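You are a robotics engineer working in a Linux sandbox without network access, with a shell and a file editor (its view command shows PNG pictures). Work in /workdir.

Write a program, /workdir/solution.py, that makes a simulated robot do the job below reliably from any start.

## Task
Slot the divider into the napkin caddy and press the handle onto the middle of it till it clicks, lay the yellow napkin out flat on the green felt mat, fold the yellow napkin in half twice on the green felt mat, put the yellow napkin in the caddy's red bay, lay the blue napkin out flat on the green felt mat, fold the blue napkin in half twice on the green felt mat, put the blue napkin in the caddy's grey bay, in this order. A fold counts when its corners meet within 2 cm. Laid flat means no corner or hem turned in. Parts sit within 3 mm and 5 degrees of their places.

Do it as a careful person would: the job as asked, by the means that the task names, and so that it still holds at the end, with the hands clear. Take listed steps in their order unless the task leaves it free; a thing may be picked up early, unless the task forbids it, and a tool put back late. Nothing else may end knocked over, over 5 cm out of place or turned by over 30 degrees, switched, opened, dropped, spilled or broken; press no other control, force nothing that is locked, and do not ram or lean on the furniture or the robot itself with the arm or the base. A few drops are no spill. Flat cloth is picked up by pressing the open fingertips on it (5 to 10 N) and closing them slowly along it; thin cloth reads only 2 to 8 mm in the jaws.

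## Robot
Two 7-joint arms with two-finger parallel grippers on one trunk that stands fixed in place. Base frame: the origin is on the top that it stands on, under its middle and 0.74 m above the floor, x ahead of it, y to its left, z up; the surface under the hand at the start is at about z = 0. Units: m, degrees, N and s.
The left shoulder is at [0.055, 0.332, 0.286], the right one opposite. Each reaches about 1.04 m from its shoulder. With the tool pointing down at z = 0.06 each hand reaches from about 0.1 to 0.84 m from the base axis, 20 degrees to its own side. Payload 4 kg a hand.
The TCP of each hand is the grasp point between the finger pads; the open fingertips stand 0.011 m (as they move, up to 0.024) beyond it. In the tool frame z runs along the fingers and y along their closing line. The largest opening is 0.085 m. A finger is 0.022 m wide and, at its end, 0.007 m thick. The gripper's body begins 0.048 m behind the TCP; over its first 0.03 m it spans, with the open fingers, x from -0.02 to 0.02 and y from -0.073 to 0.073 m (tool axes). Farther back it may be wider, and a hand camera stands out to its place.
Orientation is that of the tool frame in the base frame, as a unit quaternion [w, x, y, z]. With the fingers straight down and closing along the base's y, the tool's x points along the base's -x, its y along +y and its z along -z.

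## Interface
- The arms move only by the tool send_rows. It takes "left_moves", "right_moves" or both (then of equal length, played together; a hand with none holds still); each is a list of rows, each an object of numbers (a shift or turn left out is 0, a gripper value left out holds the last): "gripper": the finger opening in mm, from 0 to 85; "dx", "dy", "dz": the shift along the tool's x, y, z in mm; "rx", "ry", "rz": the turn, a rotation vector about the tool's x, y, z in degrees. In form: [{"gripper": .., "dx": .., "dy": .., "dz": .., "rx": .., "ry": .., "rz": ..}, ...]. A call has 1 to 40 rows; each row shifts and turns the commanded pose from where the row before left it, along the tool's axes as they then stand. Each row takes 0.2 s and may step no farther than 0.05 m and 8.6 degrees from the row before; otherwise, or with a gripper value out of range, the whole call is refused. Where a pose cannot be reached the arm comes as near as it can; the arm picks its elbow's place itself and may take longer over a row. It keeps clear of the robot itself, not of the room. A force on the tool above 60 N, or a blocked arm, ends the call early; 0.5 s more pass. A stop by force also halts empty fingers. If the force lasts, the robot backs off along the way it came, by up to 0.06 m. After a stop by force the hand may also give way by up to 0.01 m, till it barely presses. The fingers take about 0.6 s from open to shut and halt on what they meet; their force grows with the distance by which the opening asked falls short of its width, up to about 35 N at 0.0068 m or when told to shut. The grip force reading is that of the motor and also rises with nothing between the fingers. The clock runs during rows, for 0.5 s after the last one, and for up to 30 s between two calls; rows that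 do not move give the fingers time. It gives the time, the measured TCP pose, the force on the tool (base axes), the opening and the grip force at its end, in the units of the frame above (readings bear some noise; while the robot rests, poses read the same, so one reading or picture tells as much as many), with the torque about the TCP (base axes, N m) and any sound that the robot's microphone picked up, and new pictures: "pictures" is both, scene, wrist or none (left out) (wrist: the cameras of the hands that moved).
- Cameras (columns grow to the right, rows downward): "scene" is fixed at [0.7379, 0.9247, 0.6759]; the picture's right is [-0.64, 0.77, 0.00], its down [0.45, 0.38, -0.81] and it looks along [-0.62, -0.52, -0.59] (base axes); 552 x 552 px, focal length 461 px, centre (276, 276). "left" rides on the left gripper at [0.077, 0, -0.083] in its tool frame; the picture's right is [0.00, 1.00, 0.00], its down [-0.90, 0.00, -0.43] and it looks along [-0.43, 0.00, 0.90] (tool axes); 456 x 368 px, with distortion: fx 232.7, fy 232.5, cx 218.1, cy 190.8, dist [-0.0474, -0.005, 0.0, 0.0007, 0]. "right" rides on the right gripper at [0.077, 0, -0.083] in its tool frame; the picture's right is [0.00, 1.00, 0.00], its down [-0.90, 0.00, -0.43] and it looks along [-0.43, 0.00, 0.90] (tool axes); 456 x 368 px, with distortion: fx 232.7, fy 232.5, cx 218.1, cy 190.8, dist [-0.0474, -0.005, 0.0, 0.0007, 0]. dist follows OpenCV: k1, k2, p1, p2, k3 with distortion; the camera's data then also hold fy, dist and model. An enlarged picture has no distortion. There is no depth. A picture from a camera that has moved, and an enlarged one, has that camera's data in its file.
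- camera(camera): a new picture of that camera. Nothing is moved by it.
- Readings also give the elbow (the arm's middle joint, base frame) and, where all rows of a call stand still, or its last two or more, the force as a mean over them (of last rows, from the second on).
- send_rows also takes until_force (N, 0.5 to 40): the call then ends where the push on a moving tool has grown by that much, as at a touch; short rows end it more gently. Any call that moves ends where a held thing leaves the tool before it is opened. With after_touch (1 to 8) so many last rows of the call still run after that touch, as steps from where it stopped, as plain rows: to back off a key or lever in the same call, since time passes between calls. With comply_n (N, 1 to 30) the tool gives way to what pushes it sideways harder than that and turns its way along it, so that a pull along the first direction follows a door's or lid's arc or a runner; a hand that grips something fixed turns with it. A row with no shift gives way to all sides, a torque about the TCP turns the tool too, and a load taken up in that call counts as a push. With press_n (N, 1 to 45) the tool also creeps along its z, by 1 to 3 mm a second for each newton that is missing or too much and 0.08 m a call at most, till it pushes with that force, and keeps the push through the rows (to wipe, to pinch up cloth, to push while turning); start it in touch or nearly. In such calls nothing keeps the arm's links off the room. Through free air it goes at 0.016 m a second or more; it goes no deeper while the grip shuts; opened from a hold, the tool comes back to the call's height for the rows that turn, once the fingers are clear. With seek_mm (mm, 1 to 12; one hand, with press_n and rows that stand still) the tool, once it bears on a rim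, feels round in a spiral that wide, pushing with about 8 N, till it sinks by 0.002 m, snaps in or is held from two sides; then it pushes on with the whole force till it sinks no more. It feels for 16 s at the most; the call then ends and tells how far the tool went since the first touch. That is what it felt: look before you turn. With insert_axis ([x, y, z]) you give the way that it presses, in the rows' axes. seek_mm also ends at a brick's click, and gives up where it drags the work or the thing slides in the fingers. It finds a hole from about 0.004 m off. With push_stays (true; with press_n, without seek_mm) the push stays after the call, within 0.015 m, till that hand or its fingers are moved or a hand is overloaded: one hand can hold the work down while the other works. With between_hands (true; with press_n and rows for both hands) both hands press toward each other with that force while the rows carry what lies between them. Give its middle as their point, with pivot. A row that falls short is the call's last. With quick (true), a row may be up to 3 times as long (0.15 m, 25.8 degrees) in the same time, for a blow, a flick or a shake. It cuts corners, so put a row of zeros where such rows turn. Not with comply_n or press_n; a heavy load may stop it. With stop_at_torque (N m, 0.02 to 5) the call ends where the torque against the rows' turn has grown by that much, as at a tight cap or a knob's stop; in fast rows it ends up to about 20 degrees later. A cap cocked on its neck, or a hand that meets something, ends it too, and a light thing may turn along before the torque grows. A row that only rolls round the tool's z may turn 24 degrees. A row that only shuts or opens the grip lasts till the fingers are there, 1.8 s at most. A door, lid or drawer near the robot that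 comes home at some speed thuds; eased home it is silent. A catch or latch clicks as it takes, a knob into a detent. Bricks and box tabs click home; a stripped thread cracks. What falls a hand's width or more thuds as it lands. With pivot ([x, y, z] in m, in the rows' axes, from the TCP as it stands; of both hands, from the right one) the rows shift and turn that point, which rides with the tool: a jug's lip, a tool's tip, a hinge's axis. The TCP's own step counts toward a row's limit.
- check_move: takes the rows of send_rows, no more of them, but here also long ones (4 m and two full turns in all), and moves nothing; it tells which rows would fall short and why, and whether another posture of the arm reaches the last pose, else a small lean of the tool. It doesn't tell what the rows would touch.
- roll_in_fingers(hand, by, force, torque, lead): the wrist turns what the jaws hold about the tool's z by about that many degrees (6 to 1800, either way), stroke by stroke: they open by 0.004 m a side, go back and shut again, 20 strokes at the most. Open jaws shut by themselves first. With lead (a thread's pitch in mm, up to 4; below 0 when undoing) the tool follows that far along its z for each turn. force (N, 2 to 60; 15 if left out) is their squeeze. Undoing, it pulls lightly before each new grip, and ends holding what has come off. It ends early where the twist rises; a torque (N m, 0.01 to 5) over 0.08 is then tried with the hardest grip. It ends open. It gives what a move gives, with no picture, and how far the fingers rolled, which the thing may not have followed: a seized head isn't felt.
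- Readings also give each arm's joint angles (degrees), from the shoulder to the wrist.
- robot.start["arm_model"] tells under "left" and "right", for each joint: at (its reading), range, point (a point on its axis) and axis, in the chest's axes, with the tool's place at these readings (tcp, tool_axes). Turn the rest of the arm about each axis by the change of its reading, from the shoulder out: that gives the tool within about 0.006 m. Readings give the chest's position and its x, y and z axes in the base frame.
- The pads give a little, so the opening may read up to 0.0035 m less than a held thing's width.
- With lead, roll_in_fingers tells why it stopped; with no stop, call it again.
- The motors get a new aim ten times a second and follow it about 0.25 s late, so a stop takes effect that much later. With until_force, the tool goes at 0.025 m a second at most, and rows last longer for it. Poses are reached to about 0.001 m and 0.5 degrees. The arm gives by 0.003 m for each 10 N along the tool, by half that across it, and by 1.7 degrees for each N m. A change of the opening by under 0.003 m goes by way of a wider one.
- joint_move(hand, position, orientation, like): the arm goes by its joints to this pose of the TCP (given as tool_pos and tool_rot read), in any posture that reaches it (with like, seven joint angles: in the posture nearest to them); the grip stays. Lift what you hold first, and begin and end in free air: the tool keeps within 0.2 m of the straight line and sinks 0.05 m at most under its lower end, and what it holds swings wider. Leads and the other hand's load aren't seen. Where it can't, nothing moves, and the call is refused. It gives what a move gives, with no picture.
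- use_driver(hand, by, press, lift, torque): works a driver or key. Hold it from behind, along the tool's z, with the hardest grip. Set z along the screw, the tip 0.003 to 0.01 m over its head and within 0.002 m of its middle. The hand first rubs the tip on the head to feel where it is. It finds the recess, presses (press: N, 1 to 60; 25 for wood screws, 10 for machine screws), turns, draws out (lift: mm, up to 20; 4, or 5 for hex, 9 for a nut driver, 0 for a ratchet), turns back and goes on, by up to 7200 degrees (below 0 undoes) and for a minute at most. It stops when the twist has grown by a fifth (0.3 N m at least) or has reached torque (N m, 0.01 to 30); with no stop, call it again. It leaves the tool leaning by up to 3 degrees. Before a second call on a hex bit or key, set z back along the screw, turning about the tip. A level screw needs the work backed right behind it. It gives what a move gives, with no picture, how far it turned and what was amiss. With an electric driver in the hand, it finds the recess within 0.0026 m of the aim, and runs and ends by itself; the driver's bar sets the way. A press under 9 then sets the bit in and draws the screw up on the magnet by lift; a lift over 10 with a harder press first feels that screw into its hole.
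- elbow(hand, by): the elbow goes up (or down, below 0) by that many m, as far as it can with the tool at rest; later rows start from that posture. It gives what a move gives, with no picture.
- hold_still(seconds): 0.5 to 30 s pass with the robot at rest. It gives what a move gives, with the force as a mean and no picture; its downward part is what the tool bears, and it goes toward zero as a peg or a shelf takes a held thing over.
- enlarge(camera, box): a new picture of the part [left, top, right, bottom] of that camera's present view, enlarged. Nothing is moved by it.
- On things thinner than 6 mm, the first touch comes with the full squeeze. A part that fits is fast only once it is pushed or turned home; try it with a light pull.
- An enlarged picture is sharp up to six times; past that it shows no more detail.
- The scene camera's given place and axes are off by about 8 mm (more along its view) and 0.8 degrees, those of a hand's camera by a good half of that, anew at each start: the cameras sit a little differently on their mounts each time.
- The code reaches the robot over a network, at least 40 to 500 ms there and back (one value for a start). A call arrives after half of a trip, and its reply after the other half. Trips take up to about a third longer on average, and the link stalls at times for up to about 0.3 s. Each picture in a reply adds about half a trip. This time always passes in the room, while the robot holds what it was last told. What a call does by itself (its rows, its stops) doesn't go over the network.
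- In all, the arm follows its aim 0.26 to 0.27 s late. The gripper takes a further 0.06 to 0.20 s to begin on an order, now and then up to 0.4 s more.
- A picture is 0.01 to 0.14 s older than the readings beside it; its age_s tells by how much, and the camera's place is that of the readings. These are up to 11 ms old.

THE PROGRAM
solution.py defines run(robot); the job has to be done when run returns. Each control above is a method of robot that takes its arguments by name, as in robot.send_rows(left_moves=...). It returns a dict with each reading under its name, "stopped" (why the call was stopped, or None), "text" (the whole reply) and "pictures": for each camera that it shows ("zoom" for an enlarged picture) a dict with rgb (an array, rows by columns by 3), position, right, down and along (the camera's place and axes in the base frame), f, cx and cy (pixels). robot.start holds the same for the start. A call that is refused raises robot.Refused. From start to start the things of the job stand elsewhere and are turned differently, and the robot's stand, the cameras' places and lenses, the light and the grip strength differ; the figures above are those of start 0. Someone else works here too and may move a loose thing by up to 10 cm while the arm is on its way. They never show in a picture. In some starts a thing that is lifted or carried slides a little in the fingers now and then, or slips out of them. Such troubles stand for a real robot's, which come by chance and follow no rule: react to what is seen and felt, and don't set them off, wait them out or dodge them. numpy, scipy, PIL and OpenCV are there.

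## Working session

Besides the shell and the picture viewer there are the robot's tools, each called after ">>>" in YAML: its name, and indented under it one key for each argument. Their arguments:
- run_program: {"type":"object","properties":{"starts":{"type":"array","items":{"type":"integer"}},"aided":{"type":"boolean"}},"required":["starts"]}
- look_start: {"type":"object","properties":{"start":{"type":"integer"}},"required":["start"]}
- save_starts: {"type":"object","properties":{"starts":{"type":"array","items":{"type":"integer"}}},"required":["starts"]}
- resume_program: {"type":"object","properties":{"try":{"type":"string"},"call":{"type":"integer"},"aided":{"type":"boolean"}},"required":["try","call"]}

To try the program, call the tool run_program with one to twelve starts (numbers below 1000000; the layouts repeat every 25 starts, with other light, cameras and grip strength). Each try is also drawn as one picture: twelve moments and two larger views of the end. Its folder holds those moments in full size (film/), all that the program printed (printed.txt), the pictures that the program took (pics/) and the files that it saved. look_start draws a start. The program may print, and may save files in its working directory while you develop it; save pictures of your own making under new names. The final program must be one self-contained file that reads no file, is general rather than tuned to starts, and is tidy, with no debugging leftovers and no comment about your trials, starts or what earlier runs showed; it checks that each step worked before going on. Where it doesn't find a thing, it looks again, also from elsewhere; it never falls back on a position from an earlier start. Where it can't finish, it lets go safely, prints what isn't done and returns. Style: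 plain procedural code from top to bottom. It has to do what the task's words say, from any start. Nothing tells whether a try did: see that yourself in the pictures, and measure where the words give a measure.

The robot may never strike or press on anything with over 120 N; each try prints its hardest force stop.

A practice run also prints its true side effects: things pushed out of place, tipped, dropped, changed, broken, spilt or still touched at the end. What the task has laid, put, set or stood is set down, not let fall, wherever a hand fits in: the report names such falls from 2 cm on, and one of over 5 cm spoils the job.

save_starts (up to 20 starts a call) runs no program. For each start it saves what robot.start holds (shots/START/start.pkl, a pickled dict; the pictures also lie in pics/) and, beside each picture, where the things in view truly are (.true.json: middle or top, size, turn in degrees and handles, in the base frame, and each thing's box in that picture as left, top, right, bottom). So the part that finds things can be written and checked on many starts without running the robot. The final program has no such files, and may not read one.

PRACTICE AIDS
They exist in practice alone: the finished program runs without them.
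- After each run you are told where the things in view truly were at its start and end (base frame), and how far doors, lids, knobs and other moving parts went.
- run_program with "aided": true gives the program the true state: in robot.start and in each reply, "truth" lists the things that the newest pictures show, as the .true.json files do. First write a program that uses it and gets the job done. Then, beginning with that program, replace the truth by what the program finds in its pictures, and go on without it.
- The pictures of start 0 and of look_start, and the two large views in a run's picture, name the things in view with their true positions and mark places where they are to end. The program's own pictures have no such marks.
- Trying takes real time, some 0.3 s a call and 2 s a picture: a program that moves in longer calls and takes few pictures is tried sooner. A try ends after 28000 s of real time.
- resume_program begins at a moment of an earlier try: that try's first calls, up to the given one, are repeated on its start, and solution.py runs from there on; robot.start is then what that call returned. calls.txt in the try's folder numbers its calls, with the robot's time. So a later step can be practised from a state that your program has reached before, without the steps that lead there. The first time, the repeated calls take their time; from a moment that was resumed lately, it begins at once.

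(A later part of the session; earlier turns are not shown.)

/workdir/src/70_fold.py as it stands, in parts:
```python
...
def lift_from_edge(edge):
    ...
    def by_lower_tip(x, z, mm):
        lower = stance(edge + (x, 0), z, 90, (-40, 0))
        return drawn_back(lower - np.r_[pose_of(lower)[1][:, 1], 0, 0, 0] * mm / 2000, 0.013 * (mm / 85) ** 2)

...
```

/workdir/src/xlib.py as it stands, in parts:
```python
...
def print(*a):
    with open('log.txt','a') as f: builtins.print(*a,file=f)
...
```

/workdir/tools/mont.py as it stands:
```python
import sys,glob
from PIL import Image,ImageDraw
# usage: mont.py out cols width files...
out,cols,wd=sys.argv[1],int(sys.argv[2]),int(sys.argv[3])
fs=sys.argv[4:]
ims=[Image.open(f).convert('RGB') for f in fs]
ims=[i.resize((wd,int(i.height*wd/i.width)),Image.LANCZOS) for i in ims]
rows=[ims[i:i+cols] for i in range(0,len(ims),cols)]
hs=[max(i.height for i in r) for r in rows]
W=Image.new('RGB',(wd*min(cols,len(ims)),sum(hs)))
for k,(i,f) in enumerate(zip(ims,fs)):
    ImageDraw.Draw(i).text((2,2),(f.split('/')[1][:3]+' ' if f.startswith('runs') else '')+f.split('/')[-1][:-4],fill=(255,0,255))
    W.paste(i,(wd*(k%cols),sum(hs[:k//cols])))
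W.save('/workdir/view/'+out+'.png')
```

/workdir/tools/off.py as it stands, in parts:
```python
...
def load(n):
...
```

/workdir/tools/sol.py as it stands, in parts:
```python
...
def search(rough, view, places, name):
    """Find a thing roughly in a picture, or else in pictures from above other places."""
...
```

```bash
cd /workdir && python3 tools/mont.py a 6 260 runs/067_start{500,502,506,512,520,523}/d/*{pushed,hang}.png 2>&1 | tail -1; ls runs/067_start502/d | tr '\n' ' '; python3 tools/mont.py a 5 300 runs/067_start{502,506,512,520,523}/d/*pushed.png runs/067_start502/d/234_hang.png; sed -n '221,234p' runs/067_start502/calls.log | cut -c1-130 | head -0; awk '$1>=222 && $1<=234' runs/067_start502/calls.log | cut -c1-130; grep front runs/067*/log.txt | awk '{print $NF}' | tr '\n' ' '
```

```text
027_fitdivider0.png 030_fitdivider0.png 049_fitheld0.png 055_fitseated0.png 062_handle.png 065_handle.png 077_pressed.png 084_pick.png 095_pick.png 103_hang.png 109_pick.png 117_hang.png 123_pick.png 130_hang.png 136_pick.png 147_pick.png 154_hang.png 160_pick.png 167_hang.png 173_slide.png 181_slide.png 189_slide.png 197_flat.png 208_fold1.png 214_shut.png 220_fold2.png 228_pushed.png 234_hang.png 242_bay.png 253_fold2.png 253_pick.png 264_pick.png 275_pick.png 286_pick.png 294_hang.png 300_slide.png 308_slide.png 316_slide.png 324_pick.png 330_hang.png 336_slide.png 344_flat.png 356_fold1.png 361_shut.png 367_fold2.png 376_pushed.png 382_hang.png 390_bay.png 401_fold2.png 401_pick.png 222 624.0 slide>touch_down>move [6]  L 243.8,298.5,32.3 w69.9 F-0.4,0.6,-0.6 j34/-2  
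223 625.6 push_to_edge>slide>touch_down [3] {'press_n': 5} L 241.8,298.2,27.1 w69.9 F0.3,-0.8,0.1 j35/-2  
224 627.2 push_to_edge>slide>touch_down [3] {'press_n': 5} L 239.9,298.4,22.6 w69.9 F-0.4,-1.1,0.1 j36/-2  
225 628.7 push_to_edge>slide>touch_down [3] {'press_n': 5} L 240.0,298.5,22.0 w70.9 F0.1,0.3,6.3 j36/-2  
226 634.1 push_to_edge>slide>move [22] {'press_n': 5} L 364.6,297.1,21.0 w71.6 F-10.0,-0.2,12.4 j42/-1  
227 636.7 push_to_edge>slide>move [6]  L 352.8,297.3,79.0 w69.9 F-0.5,-0.6,0.2 j33/-2  
229 641.5 stow>lift_from_edge>travel [15]  L 524.5,298.3,99.8 w80.0 F-0.6,-0.8,-0.2 j65/22  
230 646.3 stow>lift_from_edge>move [19]  L 472.3,298.1,54.1 w80.0 F-0.1,-0.3,0.4 j62/22  
231 649.6 stow>lift_from_edge>move [12]  L 496.1,297.9,23.8 w3.8 F-1.8,0.5,9.2 j67/22  
232 654.8 stow>lift_from_edge>move [21]  L 371.9,298.1,211.3 w1.6 F0.8,0.6,-0.3 j8/30  
233 659.7 advance>stow>travel [19]  L 332.7,537.8,222.2 w1.6 F0.7,-0.1,-0.1 j10/30  
0.221 0.222 0.221 0.222 0.222 0.22 0.222 0.222 0.223 0.221 0.222 0.221 
```

View /workdir/view/a.png

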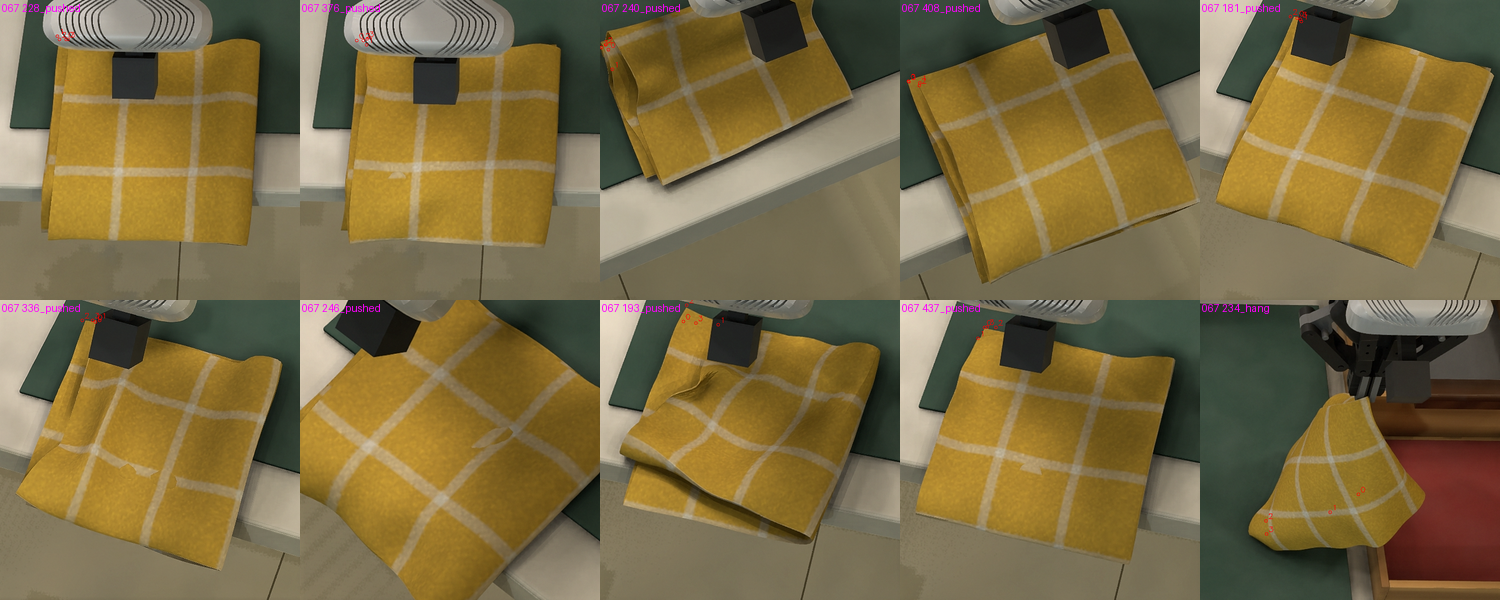

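```bash
cd /workdir && sed -i 's|\* mm / 2000, 0.013 \* (mm / 85) \*\* 2)|* mm / 2000, -0.013 * (mm / 85) ** 2)|' src/70_fold.py; R=runs/067_start; python3 tools/mont.py a 6 260 ${R}500/d/{231_fold2,2[34]*pushed,252_fold2}.png ${R}506/d/{231_fold2,240_pushed,253_fold2}.png ${R}502/d/214_shut.png ${R}512/d/16*_shut.png ${R}523/d/42*shut.png ${R}514/d/{23*shut,41*shut}.png ${R}523/d/17*shut.png ${R}502/d/220_fold2.png ${R}512/d/172_fold2.png ${R}523/d/428_fold2.png ${R}514/d/{240,424}_fold2.png ${R}523/d/184_fold2.png; grep -h "push_to_edge>slide>move.*press" runs/067*/calls.log | cut -c1-8,50-120
```

```text
237 650.: 5} L 363.2,299.9,21.5 w71.9 F-10.1,-0.8,12.9 j42/-3  
372 1040': 5} L 364.4,275.6,21.2 w71.5 F-10.4,0.2,13.4 j43/-8  
226 634.: 5} L 364.6,297.1,21.0 w71.6 F-10.0,-0.2,12.4 j42/-1  
374 1066': 5} L 366.8,295.1,21.2 w71.0 F-10.2,0.2,12.8 j43/-12  
237 648.: 5} L 361.8,297.4,21.3 w71.3 F-9.2,0.3,13.3 j43/-11  
406 1118': 5} L 364.4,296.3,21.6 w70.9 F-8.6,0.3,12.5 j44/-18  
183 444.: 5} L 368.1,290.7,22.4 w68.1 F-10.9,-0.9,12.8 j42/1  
204 487. 5} L 379.7,289.5,21.9 w70.9 F-7.6,-0.6,9.9 j46/-23  
232 631.: 5} L 313.2,349.3,21.2 w71.2 F-11.2,-0.6,14.5 j40/-13  
378 1012': 5} L 314.8,348.7,21.5 w70.7 F-11.4,1.2,15.2 j40/-5  
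400 1059: 5} L 323.1,344.3,21.7 w71.3 F-9.1,1.0,12.2 j40/0  
178 474.: 5} L 310.9,347.8,20.9 w72.1 F-9.9,0.0,12.9 j39/4  
333 904.: 5} L 315.1,345.5,21.1 w72.0 F-8.2,0.3,12.7 j39/1  
430 1033': 5} L 370.0,298.6,21.3 w72.0 F-9.1,-0.3,13.8 j43/-4  
244 622.: 5} L 366.7,296.3,21.7 w71.0 F-8.6,-0.6,11.8 j42/0  
190 433.: 5} L 305.5,351.2,21.3 w71.4 F-9.3,0.5,13.6 j40/-8  
434 1027': 5} L 310.0,341.1,21.3 w71.7 F-9.4,-0.9,13.6 j39/-5  
```

View /workdir/view/a.png

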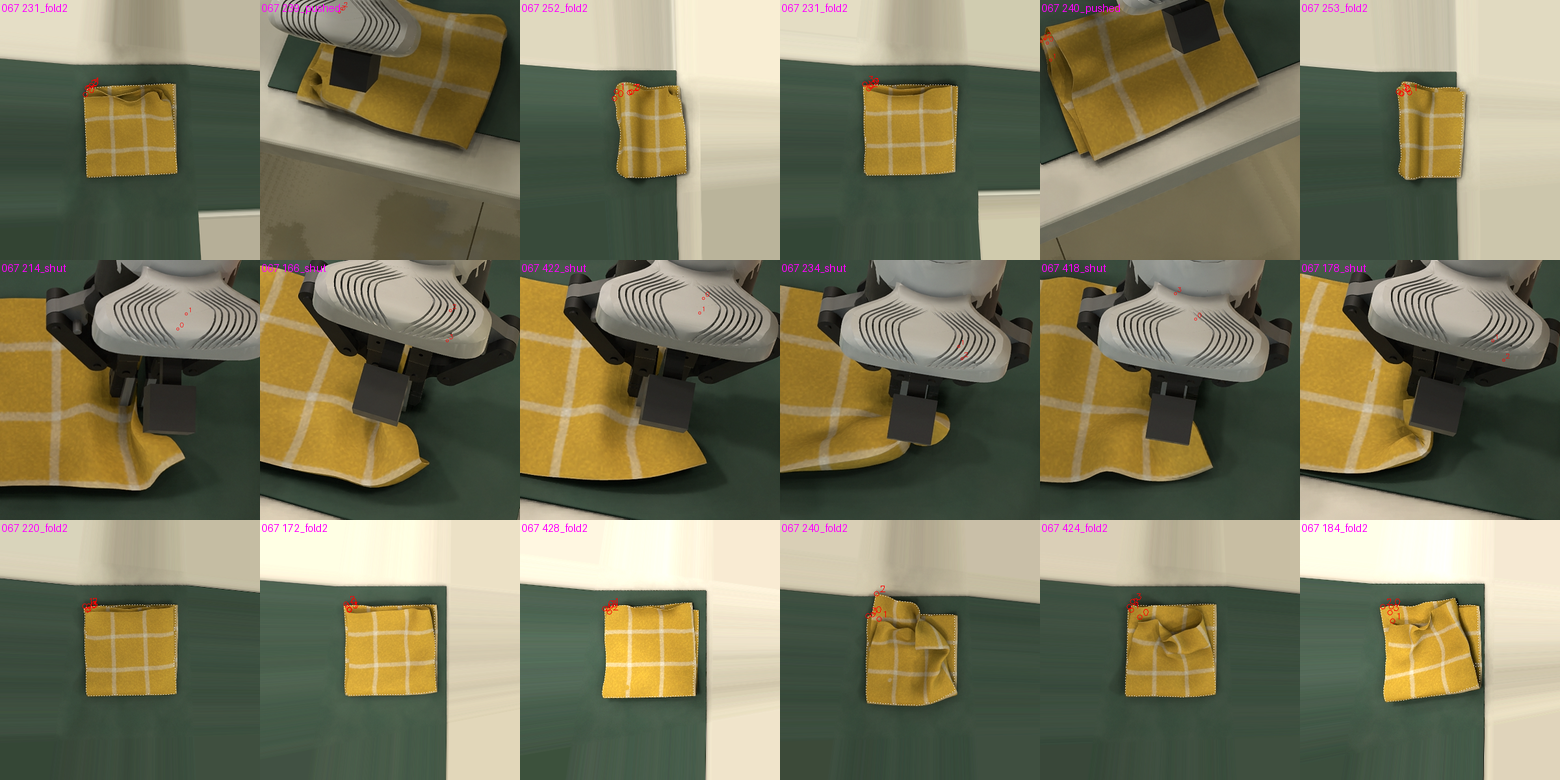

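```bash
cd /workdir && cat > tools/f2.py <<'E'
import glob,pickle,re,sys,numpy as np
for r in sorted(glob.glob('/workdir/runs/%s*'%sys.argv[1])):
    L=open(r+'/log.txt').read()
    def T(c,col='yellow'):
        f=[f for f in sorted(glob.glob(r+'/v/*.pkl')) if int(f.split('/')[-1][:3])<=c][-1];return np.round(1000*np.array(pickle.load(open(f,'rb'))['truth'][col+' napkin']['own_corners'])).astype(int),np.round(1000*np.array(pickle.load(open(f,'rb'))['truth'][col+' napkin']['centre'])).astype(int)
    for m in re.finditer(r'F1@(\d+) (\d+) (\d+).*?\[(\d+) \d+s\] NOTE share (\d+).*?NOTE W ([\d.]+).*?F2@(\d+) (\d+)',L,re.S):
        c,_,_,cs,sh,W,c2,res=m.groups();(a,ca),(b,cb),(e,_)=T(int(c)),T(int(cs)+2),T(int(c2))
        far=np.argsort(a[:,1])[2:];far=far[np.argsort(a[far,2])];near=[i for i in np.argsort(a[:,2]) if i not in far]
        w=[re.search(r' w(\S+) F(\S+)',l).groups() for l in open(r+'/calls.log') if l.split()[0] in (cs,str(int(cs)+1))]
        print(r[-3:],c,'top-bot',*(a[far[1]]-a[far[0]]),'near',*(a[near[1]]-a[near[0]])[:2],'| mv',(cb-ca)[1],'b',*(b-a)[far[0]],'t',*(b-a)[far[1]],'|',w[0][1],w[1][0],sh,'W',W[4:],'=>',res,'|',*[','.join(map(str,e[i]-e[near[0]])) for i in (near[1],far[1],far[0])])
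E
python3 tools/f2.py 067
```

```text
500 219 top-bot 6 3 7 near 2 -2 | mv -5 b 7 -22 3 t 8 -23 2 | -0.6,1.2,6.2 4.7 35 W 4 => 16 | 3,-1,0 6,-4,11 -3,10,10
500 355 top-bot -4 -2 9 near -1 3 | mv -5 b 28 -19 0 t 15 -24 21 | -0.6,0.0,6.0 3.1 50 W 27 => 70 | -1,1,0 2,-21,0 35,17,50
502 208 top-bot 5 1 0 near -3 -4 | mv -5 b 16 -14 15 t 13 -19 0 | -1.6,1.5,8.0 4.8 36 W 39 => 11 | 0,-5,1 -2,1,10 -6,-5,8
502 356 top-bot -8 -2 6 near -2 5 | mv -5 b 16 -19 7 t 12 -20 12 | 0.6,0.1,5.7 5.3 86 W 42 => 11 | 0,4,4 1,-1,8 5,5,9
506 141 top-bot -28 -13 8 near 0 19 | mv -4 b 2 -40 3 t 16 -28 6 | -1.5,0.8,5.9 2.5 71 W 22 => 210 | 1,20,13 6,210,9 32,20,18
506 220 top-bot 6 1 1 near -3 3 | mv -6 b 16 -13 17 t 15 -19 -1 | -1.4,0.1,6.0 3.7 67 W 37 => 13 | -2,0,5 -4,4,7 -10,-3,8
506 388 top-bot 8 1 2 near -7 -6 | mv -5 b 13 -14 8 t 13 -18 0 | -0.9,0.9,6.5 5.3 34 W 4 => 13 | -5,-5,5 0,0,9 -7,-5,10
507 166 top-bot -4 -12 1 near -14 14 | mv -5 b 10 -24 0 t 11 -11 16 | -0.8,0.8,8.0 4.0 70 W 38 => 35 | -14,17,0 -8,12,12 -4,27,23
509 199 top-bot -18 -17 9 near -4 16 | mv -4 b 18 -14 26 t 29 -22 20 | -2.4,0.5,7.0 2.0 67 W 2 => 138 | -5,17,0 64,121,24 13,4,9
509 336 top-bot -7 -1 5 near 1 7 | mv -4 b 12 -21 0 t 16 -12 17 | -0.2,0.7,5.8 3.2 82 W 32 => 92 | 1,6,5 9,-22,8 7,70,3
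510 215 top-bot -13 -13 11 near -3 14 | mv -3 b 30 -17 -1 t 22 -13 2 | -1.5,0.4,6.6 3.9 61 W 19 => 126 | -3,17,9 72,103,17 6,3,10
510 361 top-bot -8 -8 10 near 13 14 | mv -5 b 16 -21 4 t 27 -40 26 | -1.3,1.1,7.4 6.5 74 W 35 => 29 | 14,14,8 14,0,9 5,5,29
512 160 top-bot -10 2 0 near 1 7 | mv -4 b 14 -20 11 t 13 -24 27 | -0.3,0.5,8.2 7.8 36 W 39 => 12 | 3,5,4 -2,-3,7 3,6,10
512 316 top-bot 10 3 0 near 2 7 | mv -5 b 13 -21 20 t 12 -27 4 | -0.3,0.4,6.1 2.8 65 W 28 => 28 | 0,5,6 10,11,24 5,-4,11
514 229 top-bot -7 4 4 near -7 2 | mv -5 b 23 -15 6 t 36 -16 -2 | -1.0,1.3,6.4 2.2 77 W 22 => 40 | -7,2,0 6,-32,3 10,7,11
514 412 top-bot 0 1 4 near -3 -4 | mv -5 b 21 -34 17 t 19 -49 37 | -2.6,1.2,7.6 1.8 44 W 18 => 27 | -3,-5,4 2,-13,7 13,11,13
520 227 top-bot -12 2 6 near 4 -7 | mv -5 b 14 -21 9 t 21 -20 23 | -1.2,1.0,5.9 3.8 76 W 35 => 23 | 1,-3,0 -5,-1,8 3,11,19
523 173 top-bot 0 5 1 near -2 8 | mv -2 b 19 -11 -1 t 31 -8 -3 | -1.3,1.0,8.2 2.0 74 W 2 => 26 | -2,9,0 -13,0,10 2,22,8
523 316 top-bot 0 4 7 near 10 -7 | mv -1 b 29 -17 15 t 13 -23 5 | -0.2,0.2,6.8 2.4 67 W 19 => 36 | 9,-10,2 7,-36,1 8,-15,4
523 417 top-bot -4 -1 2 near 1 4 | mv -5 b 16 -20 14 t 10 -18 14 | -0.4,0.1,6.3 3.5 63 W 35 => 9 | 2,5,-1 -5,0,1 4,-4,0
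```

```bash
cd /workdir && for r in runs/0[2-5]*; do v=$(grep -h VAR $r/log.txt 2>/dev/null| cut -d' ' -f4- | cut -c1-90); [ -n "$v" ] && echo ${r#runs/} $v; done; ls -t exp | tr '\n' ' '; cat exp/g1.py | cut -c1-220; R=runs/067_start; python3 tools/mont.py a 6 260 ${R}506/d/{129_flat,141_fold1}.png ${R}507/d/{154_flat,166_fold1}.png ${R}509/d/{187_flat,199_fold1}.png ${R}510/d/{203_flat,215_fold1,349_flat,361_fold1}.png ${R}502/d/{197_flat,208_fold1}.png
```

```text
047_start312 {'off': 0.015}
048_start312 {'off': 0.008, 'depth': 0.022}
049_start312 {'off': 0.008, 'depth': 0.042}
052_start408 {}
053_start408 {'off': -0.022, 'depth': 0.046}
054_start408 {}
055_start408 {'pitch': 10, 'wide': 50}
all.py s4.py s3.py s2.py s1.py go.py g2.py g1.py f1.py old_fold.py f3.py f2.py common.py u1.py old_spread.py i1.py p1.py old_common.py old_cloth.py c2.py c3.py c1.py e15.py e14.py e13.py e12.py e11.py e10.py e9.py e8.py e7.py e6.py e5.py e4.py e3.py e2.py e1.py def grasp(tag,w0=33,beyond=5,lean=3,lean1=None,press=6,anchor=1,pre=0,roll=0,n=7,free=0):
    nap=look_at_napkin(DEV['colour'],flat_middle()+(0.05,0));middle,course,half=rectangle_of(nap,90);out=toward(course);side=toward(course-90)
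    line=middle+0.012*side;o=nap['outline'];o=o[np.abs((o-line)@side)<0.012];edge=line+((o-line)@out).max()*out
    at=edge+(beyond-w0/2)/1000*out
    ways={'left':[stance(at,z,course-90,-lean*out+roll*side) for z in (MAT_TOP,0.07)]}
    touch_down(ways,w0,press);z0=measured('left')[0][2]
    inw=STATE['aim']['left'][1].T@np.r_[-out,0]
    if pre:
        send({'left':[dict(zip(('dx','dy','dz'),(inw*pre/5).tolist()))]*5},press_n=press);dev_snap(tag+'pre',np.r_[edge-0.02*out,0.02],0.06)
    rx=0 if lean1 is None else (lean1-lean)/n*-np.sign(inw[1])
    rows=[dict(zip(('gripper','dx','dy','dz','rx'),(float(mm),*(inw*anchor*(w0/2-3)/n).tolist(),float(rx)))) for mm in np.linspace(w0,0,n+1)[1:]]
    send({'left':rows+[{'dz':0.0}]*3},press_n=press,**({'pivot':[0,0,0.023]} if rx else {}));w1=opening('left');z1=measured('left')[0][2]
    here=present('left');up=stance(here[:2]-0.02*out,0.06,course-90,-10*out)
    try: move({'left':[up]},step=0.015)
    except Setback: dev_error()
    dev_snap(tag,np.r_[edge-0.03*out,0.03],0.075)
    dev_log('RES',tag,'z',z0,z1,'w',w1,opening('left'))
    move({'left':[at_height(here,0.008)+np.r_[0.004*out,0,0,0,0]]},step=0.015,settle=0);let_go({'left':[at_height(here,0.07)+np.r_[0.02*out,0,0,0,0]]},50)
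def run(robot):
    robot=DevRobot(robot);dev_resume(robot);which()
    V=dict(l7=dict(lean=7),l12=dict(lean=12),p15=dict(lean=4,press=15),w60=dict(w0=60,lean=3.5,press=8,anchor=0.3),plain15=dict(w0=44,beyond=-8,lean=0,press=15,anchor=0.1),
           roll=dict(lean=5,roll=-15,press=8),w85=dict(w0=85,pre=22,anchor=-0.6))
    for k,v in V.items():
        try: grasp(k,**v)
        except Exception: dev_error();attempt(clear_hands)
```

View /workdir/view/a.png

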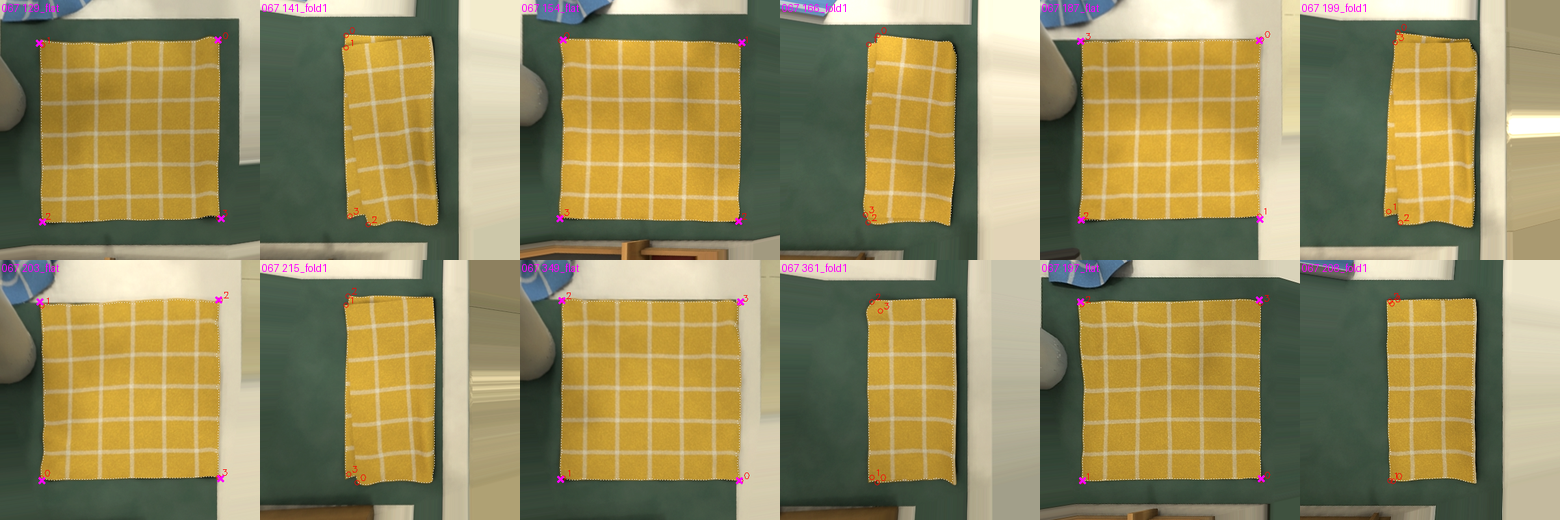

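```bash
cd /workdir && cut -c1-200 exp/f2.py | head -24; echo ----; cut -c1-200 exp/f3.py | head -20; echo; grep -A3 "^def " exp/old_fold.py | grep '"""' | cut -c1-160
```

```text
def run(robot):
    robot=DevRobot(robot);dev_resume(robot);which()
    try:
        nap=look_at_napkin(DEV['colour'],flat_middle())
        top('fold2',second_fold(*rectangle_of(nap,90)[:2]))
    except Exception: dev_error()
----
def run(robot):
    robot=DevRobot(robot);dev_resume(robot);which();N=DEV['colour']+' napkin'
    try:
        middle,line=np.array([0.2564,0.3644]),89.;across=toward(line);hem=np.array([0.242,0.39])
        R=[stance(middle - reach * across, z, line, lean * across) for reach, z, lean in ((0.05, MAT_TOP, 12), (0.06, 0.07, 12), (0.044, 0.04, 25))]
        touch_down({'right':R},80,7)
        travel({'left':stance(middle+0.11*across,0.06,line,-30*across)},grip=60,settle=0)
        send({'right':[{'gripper':float(g),'dx':0.02} for g in np.linspace(80,0,15)[1:]]+[{'dz':0.}]*3},press_n=7)
        dev_snap("ridge0", np.r_[middle + 0.03 * across, 0.02], 0.09, "left");dev_snap("r0", np.r_[middle, 0.02], 0.11); dev_truth(N, "r0")
        move({'right':R[2:]},step=0.01)
        dev_snap("ridge", np.r_[middle + 0.03 * across, 0.02], 0.09, "left");dev_snap("r1", np.r_[middle, 0.02], 0.11); dev_truth(N, "r1");dev_mark('ridge')
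        s=stance(middle+0.04*across,0.036,line,-18*across)
        move({'left':[s]},step=0.02)
        d=STATE['aim']['left'][1].T@[0,0,-2.8]
        send({'left':[dict(gripper=float(g),dx=d[0],dy=d[1],dz=d[2]) for g in np.linspace(44,0,10)]+[{'dz':0.}]*3});STATE['aim']['left']=measured('left')
        dev_snap("shut", np.r_[middle, 0.02], 0.11); dev_truth(N, "shut");dev_tips('shut',['left'],0.06)
        hanging = [(middle, 0.06, line, 0), (middle, 0.125, line, 0)] + [(hem + (ahead, 0), z, 90, pitch) for ahead, z, pitch in (
            (-0.06, 0.112, 0), (0, 0.095, 0), (0.045, 0.072, 10), (0.08, 0.045, 20), (0.1, 0.022, 30), (0.135, 0.022, 30), (0.15, 0.07, 30))]
        wanted={hand:[stance(xy + (sign * 0.044) * toward(yaw), z, yaw, lean * toward(yaw) - (pitch, 0)) for xy, z, yaw, pitch in hanging] for hand, sign, lean in (("left", 1, -10), ("right", -1, 25))
        cost, ways = fit_ways(wanted, [(5, 5, 5), (5, 5, 8)] + [(5, 8, 15)] * 7,(0,))

    """The middle, heading and half sizes (along and across that heading) of the rectangle that fits the outline."""
    """Lift the flat napkin by its middle line, turn it, and lay it down doubled, with the fold toward -y."""
    """Raise a ridge across the doubled napkin from its fold, take that ridge's other end too, and lay it down toward +x."""
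```

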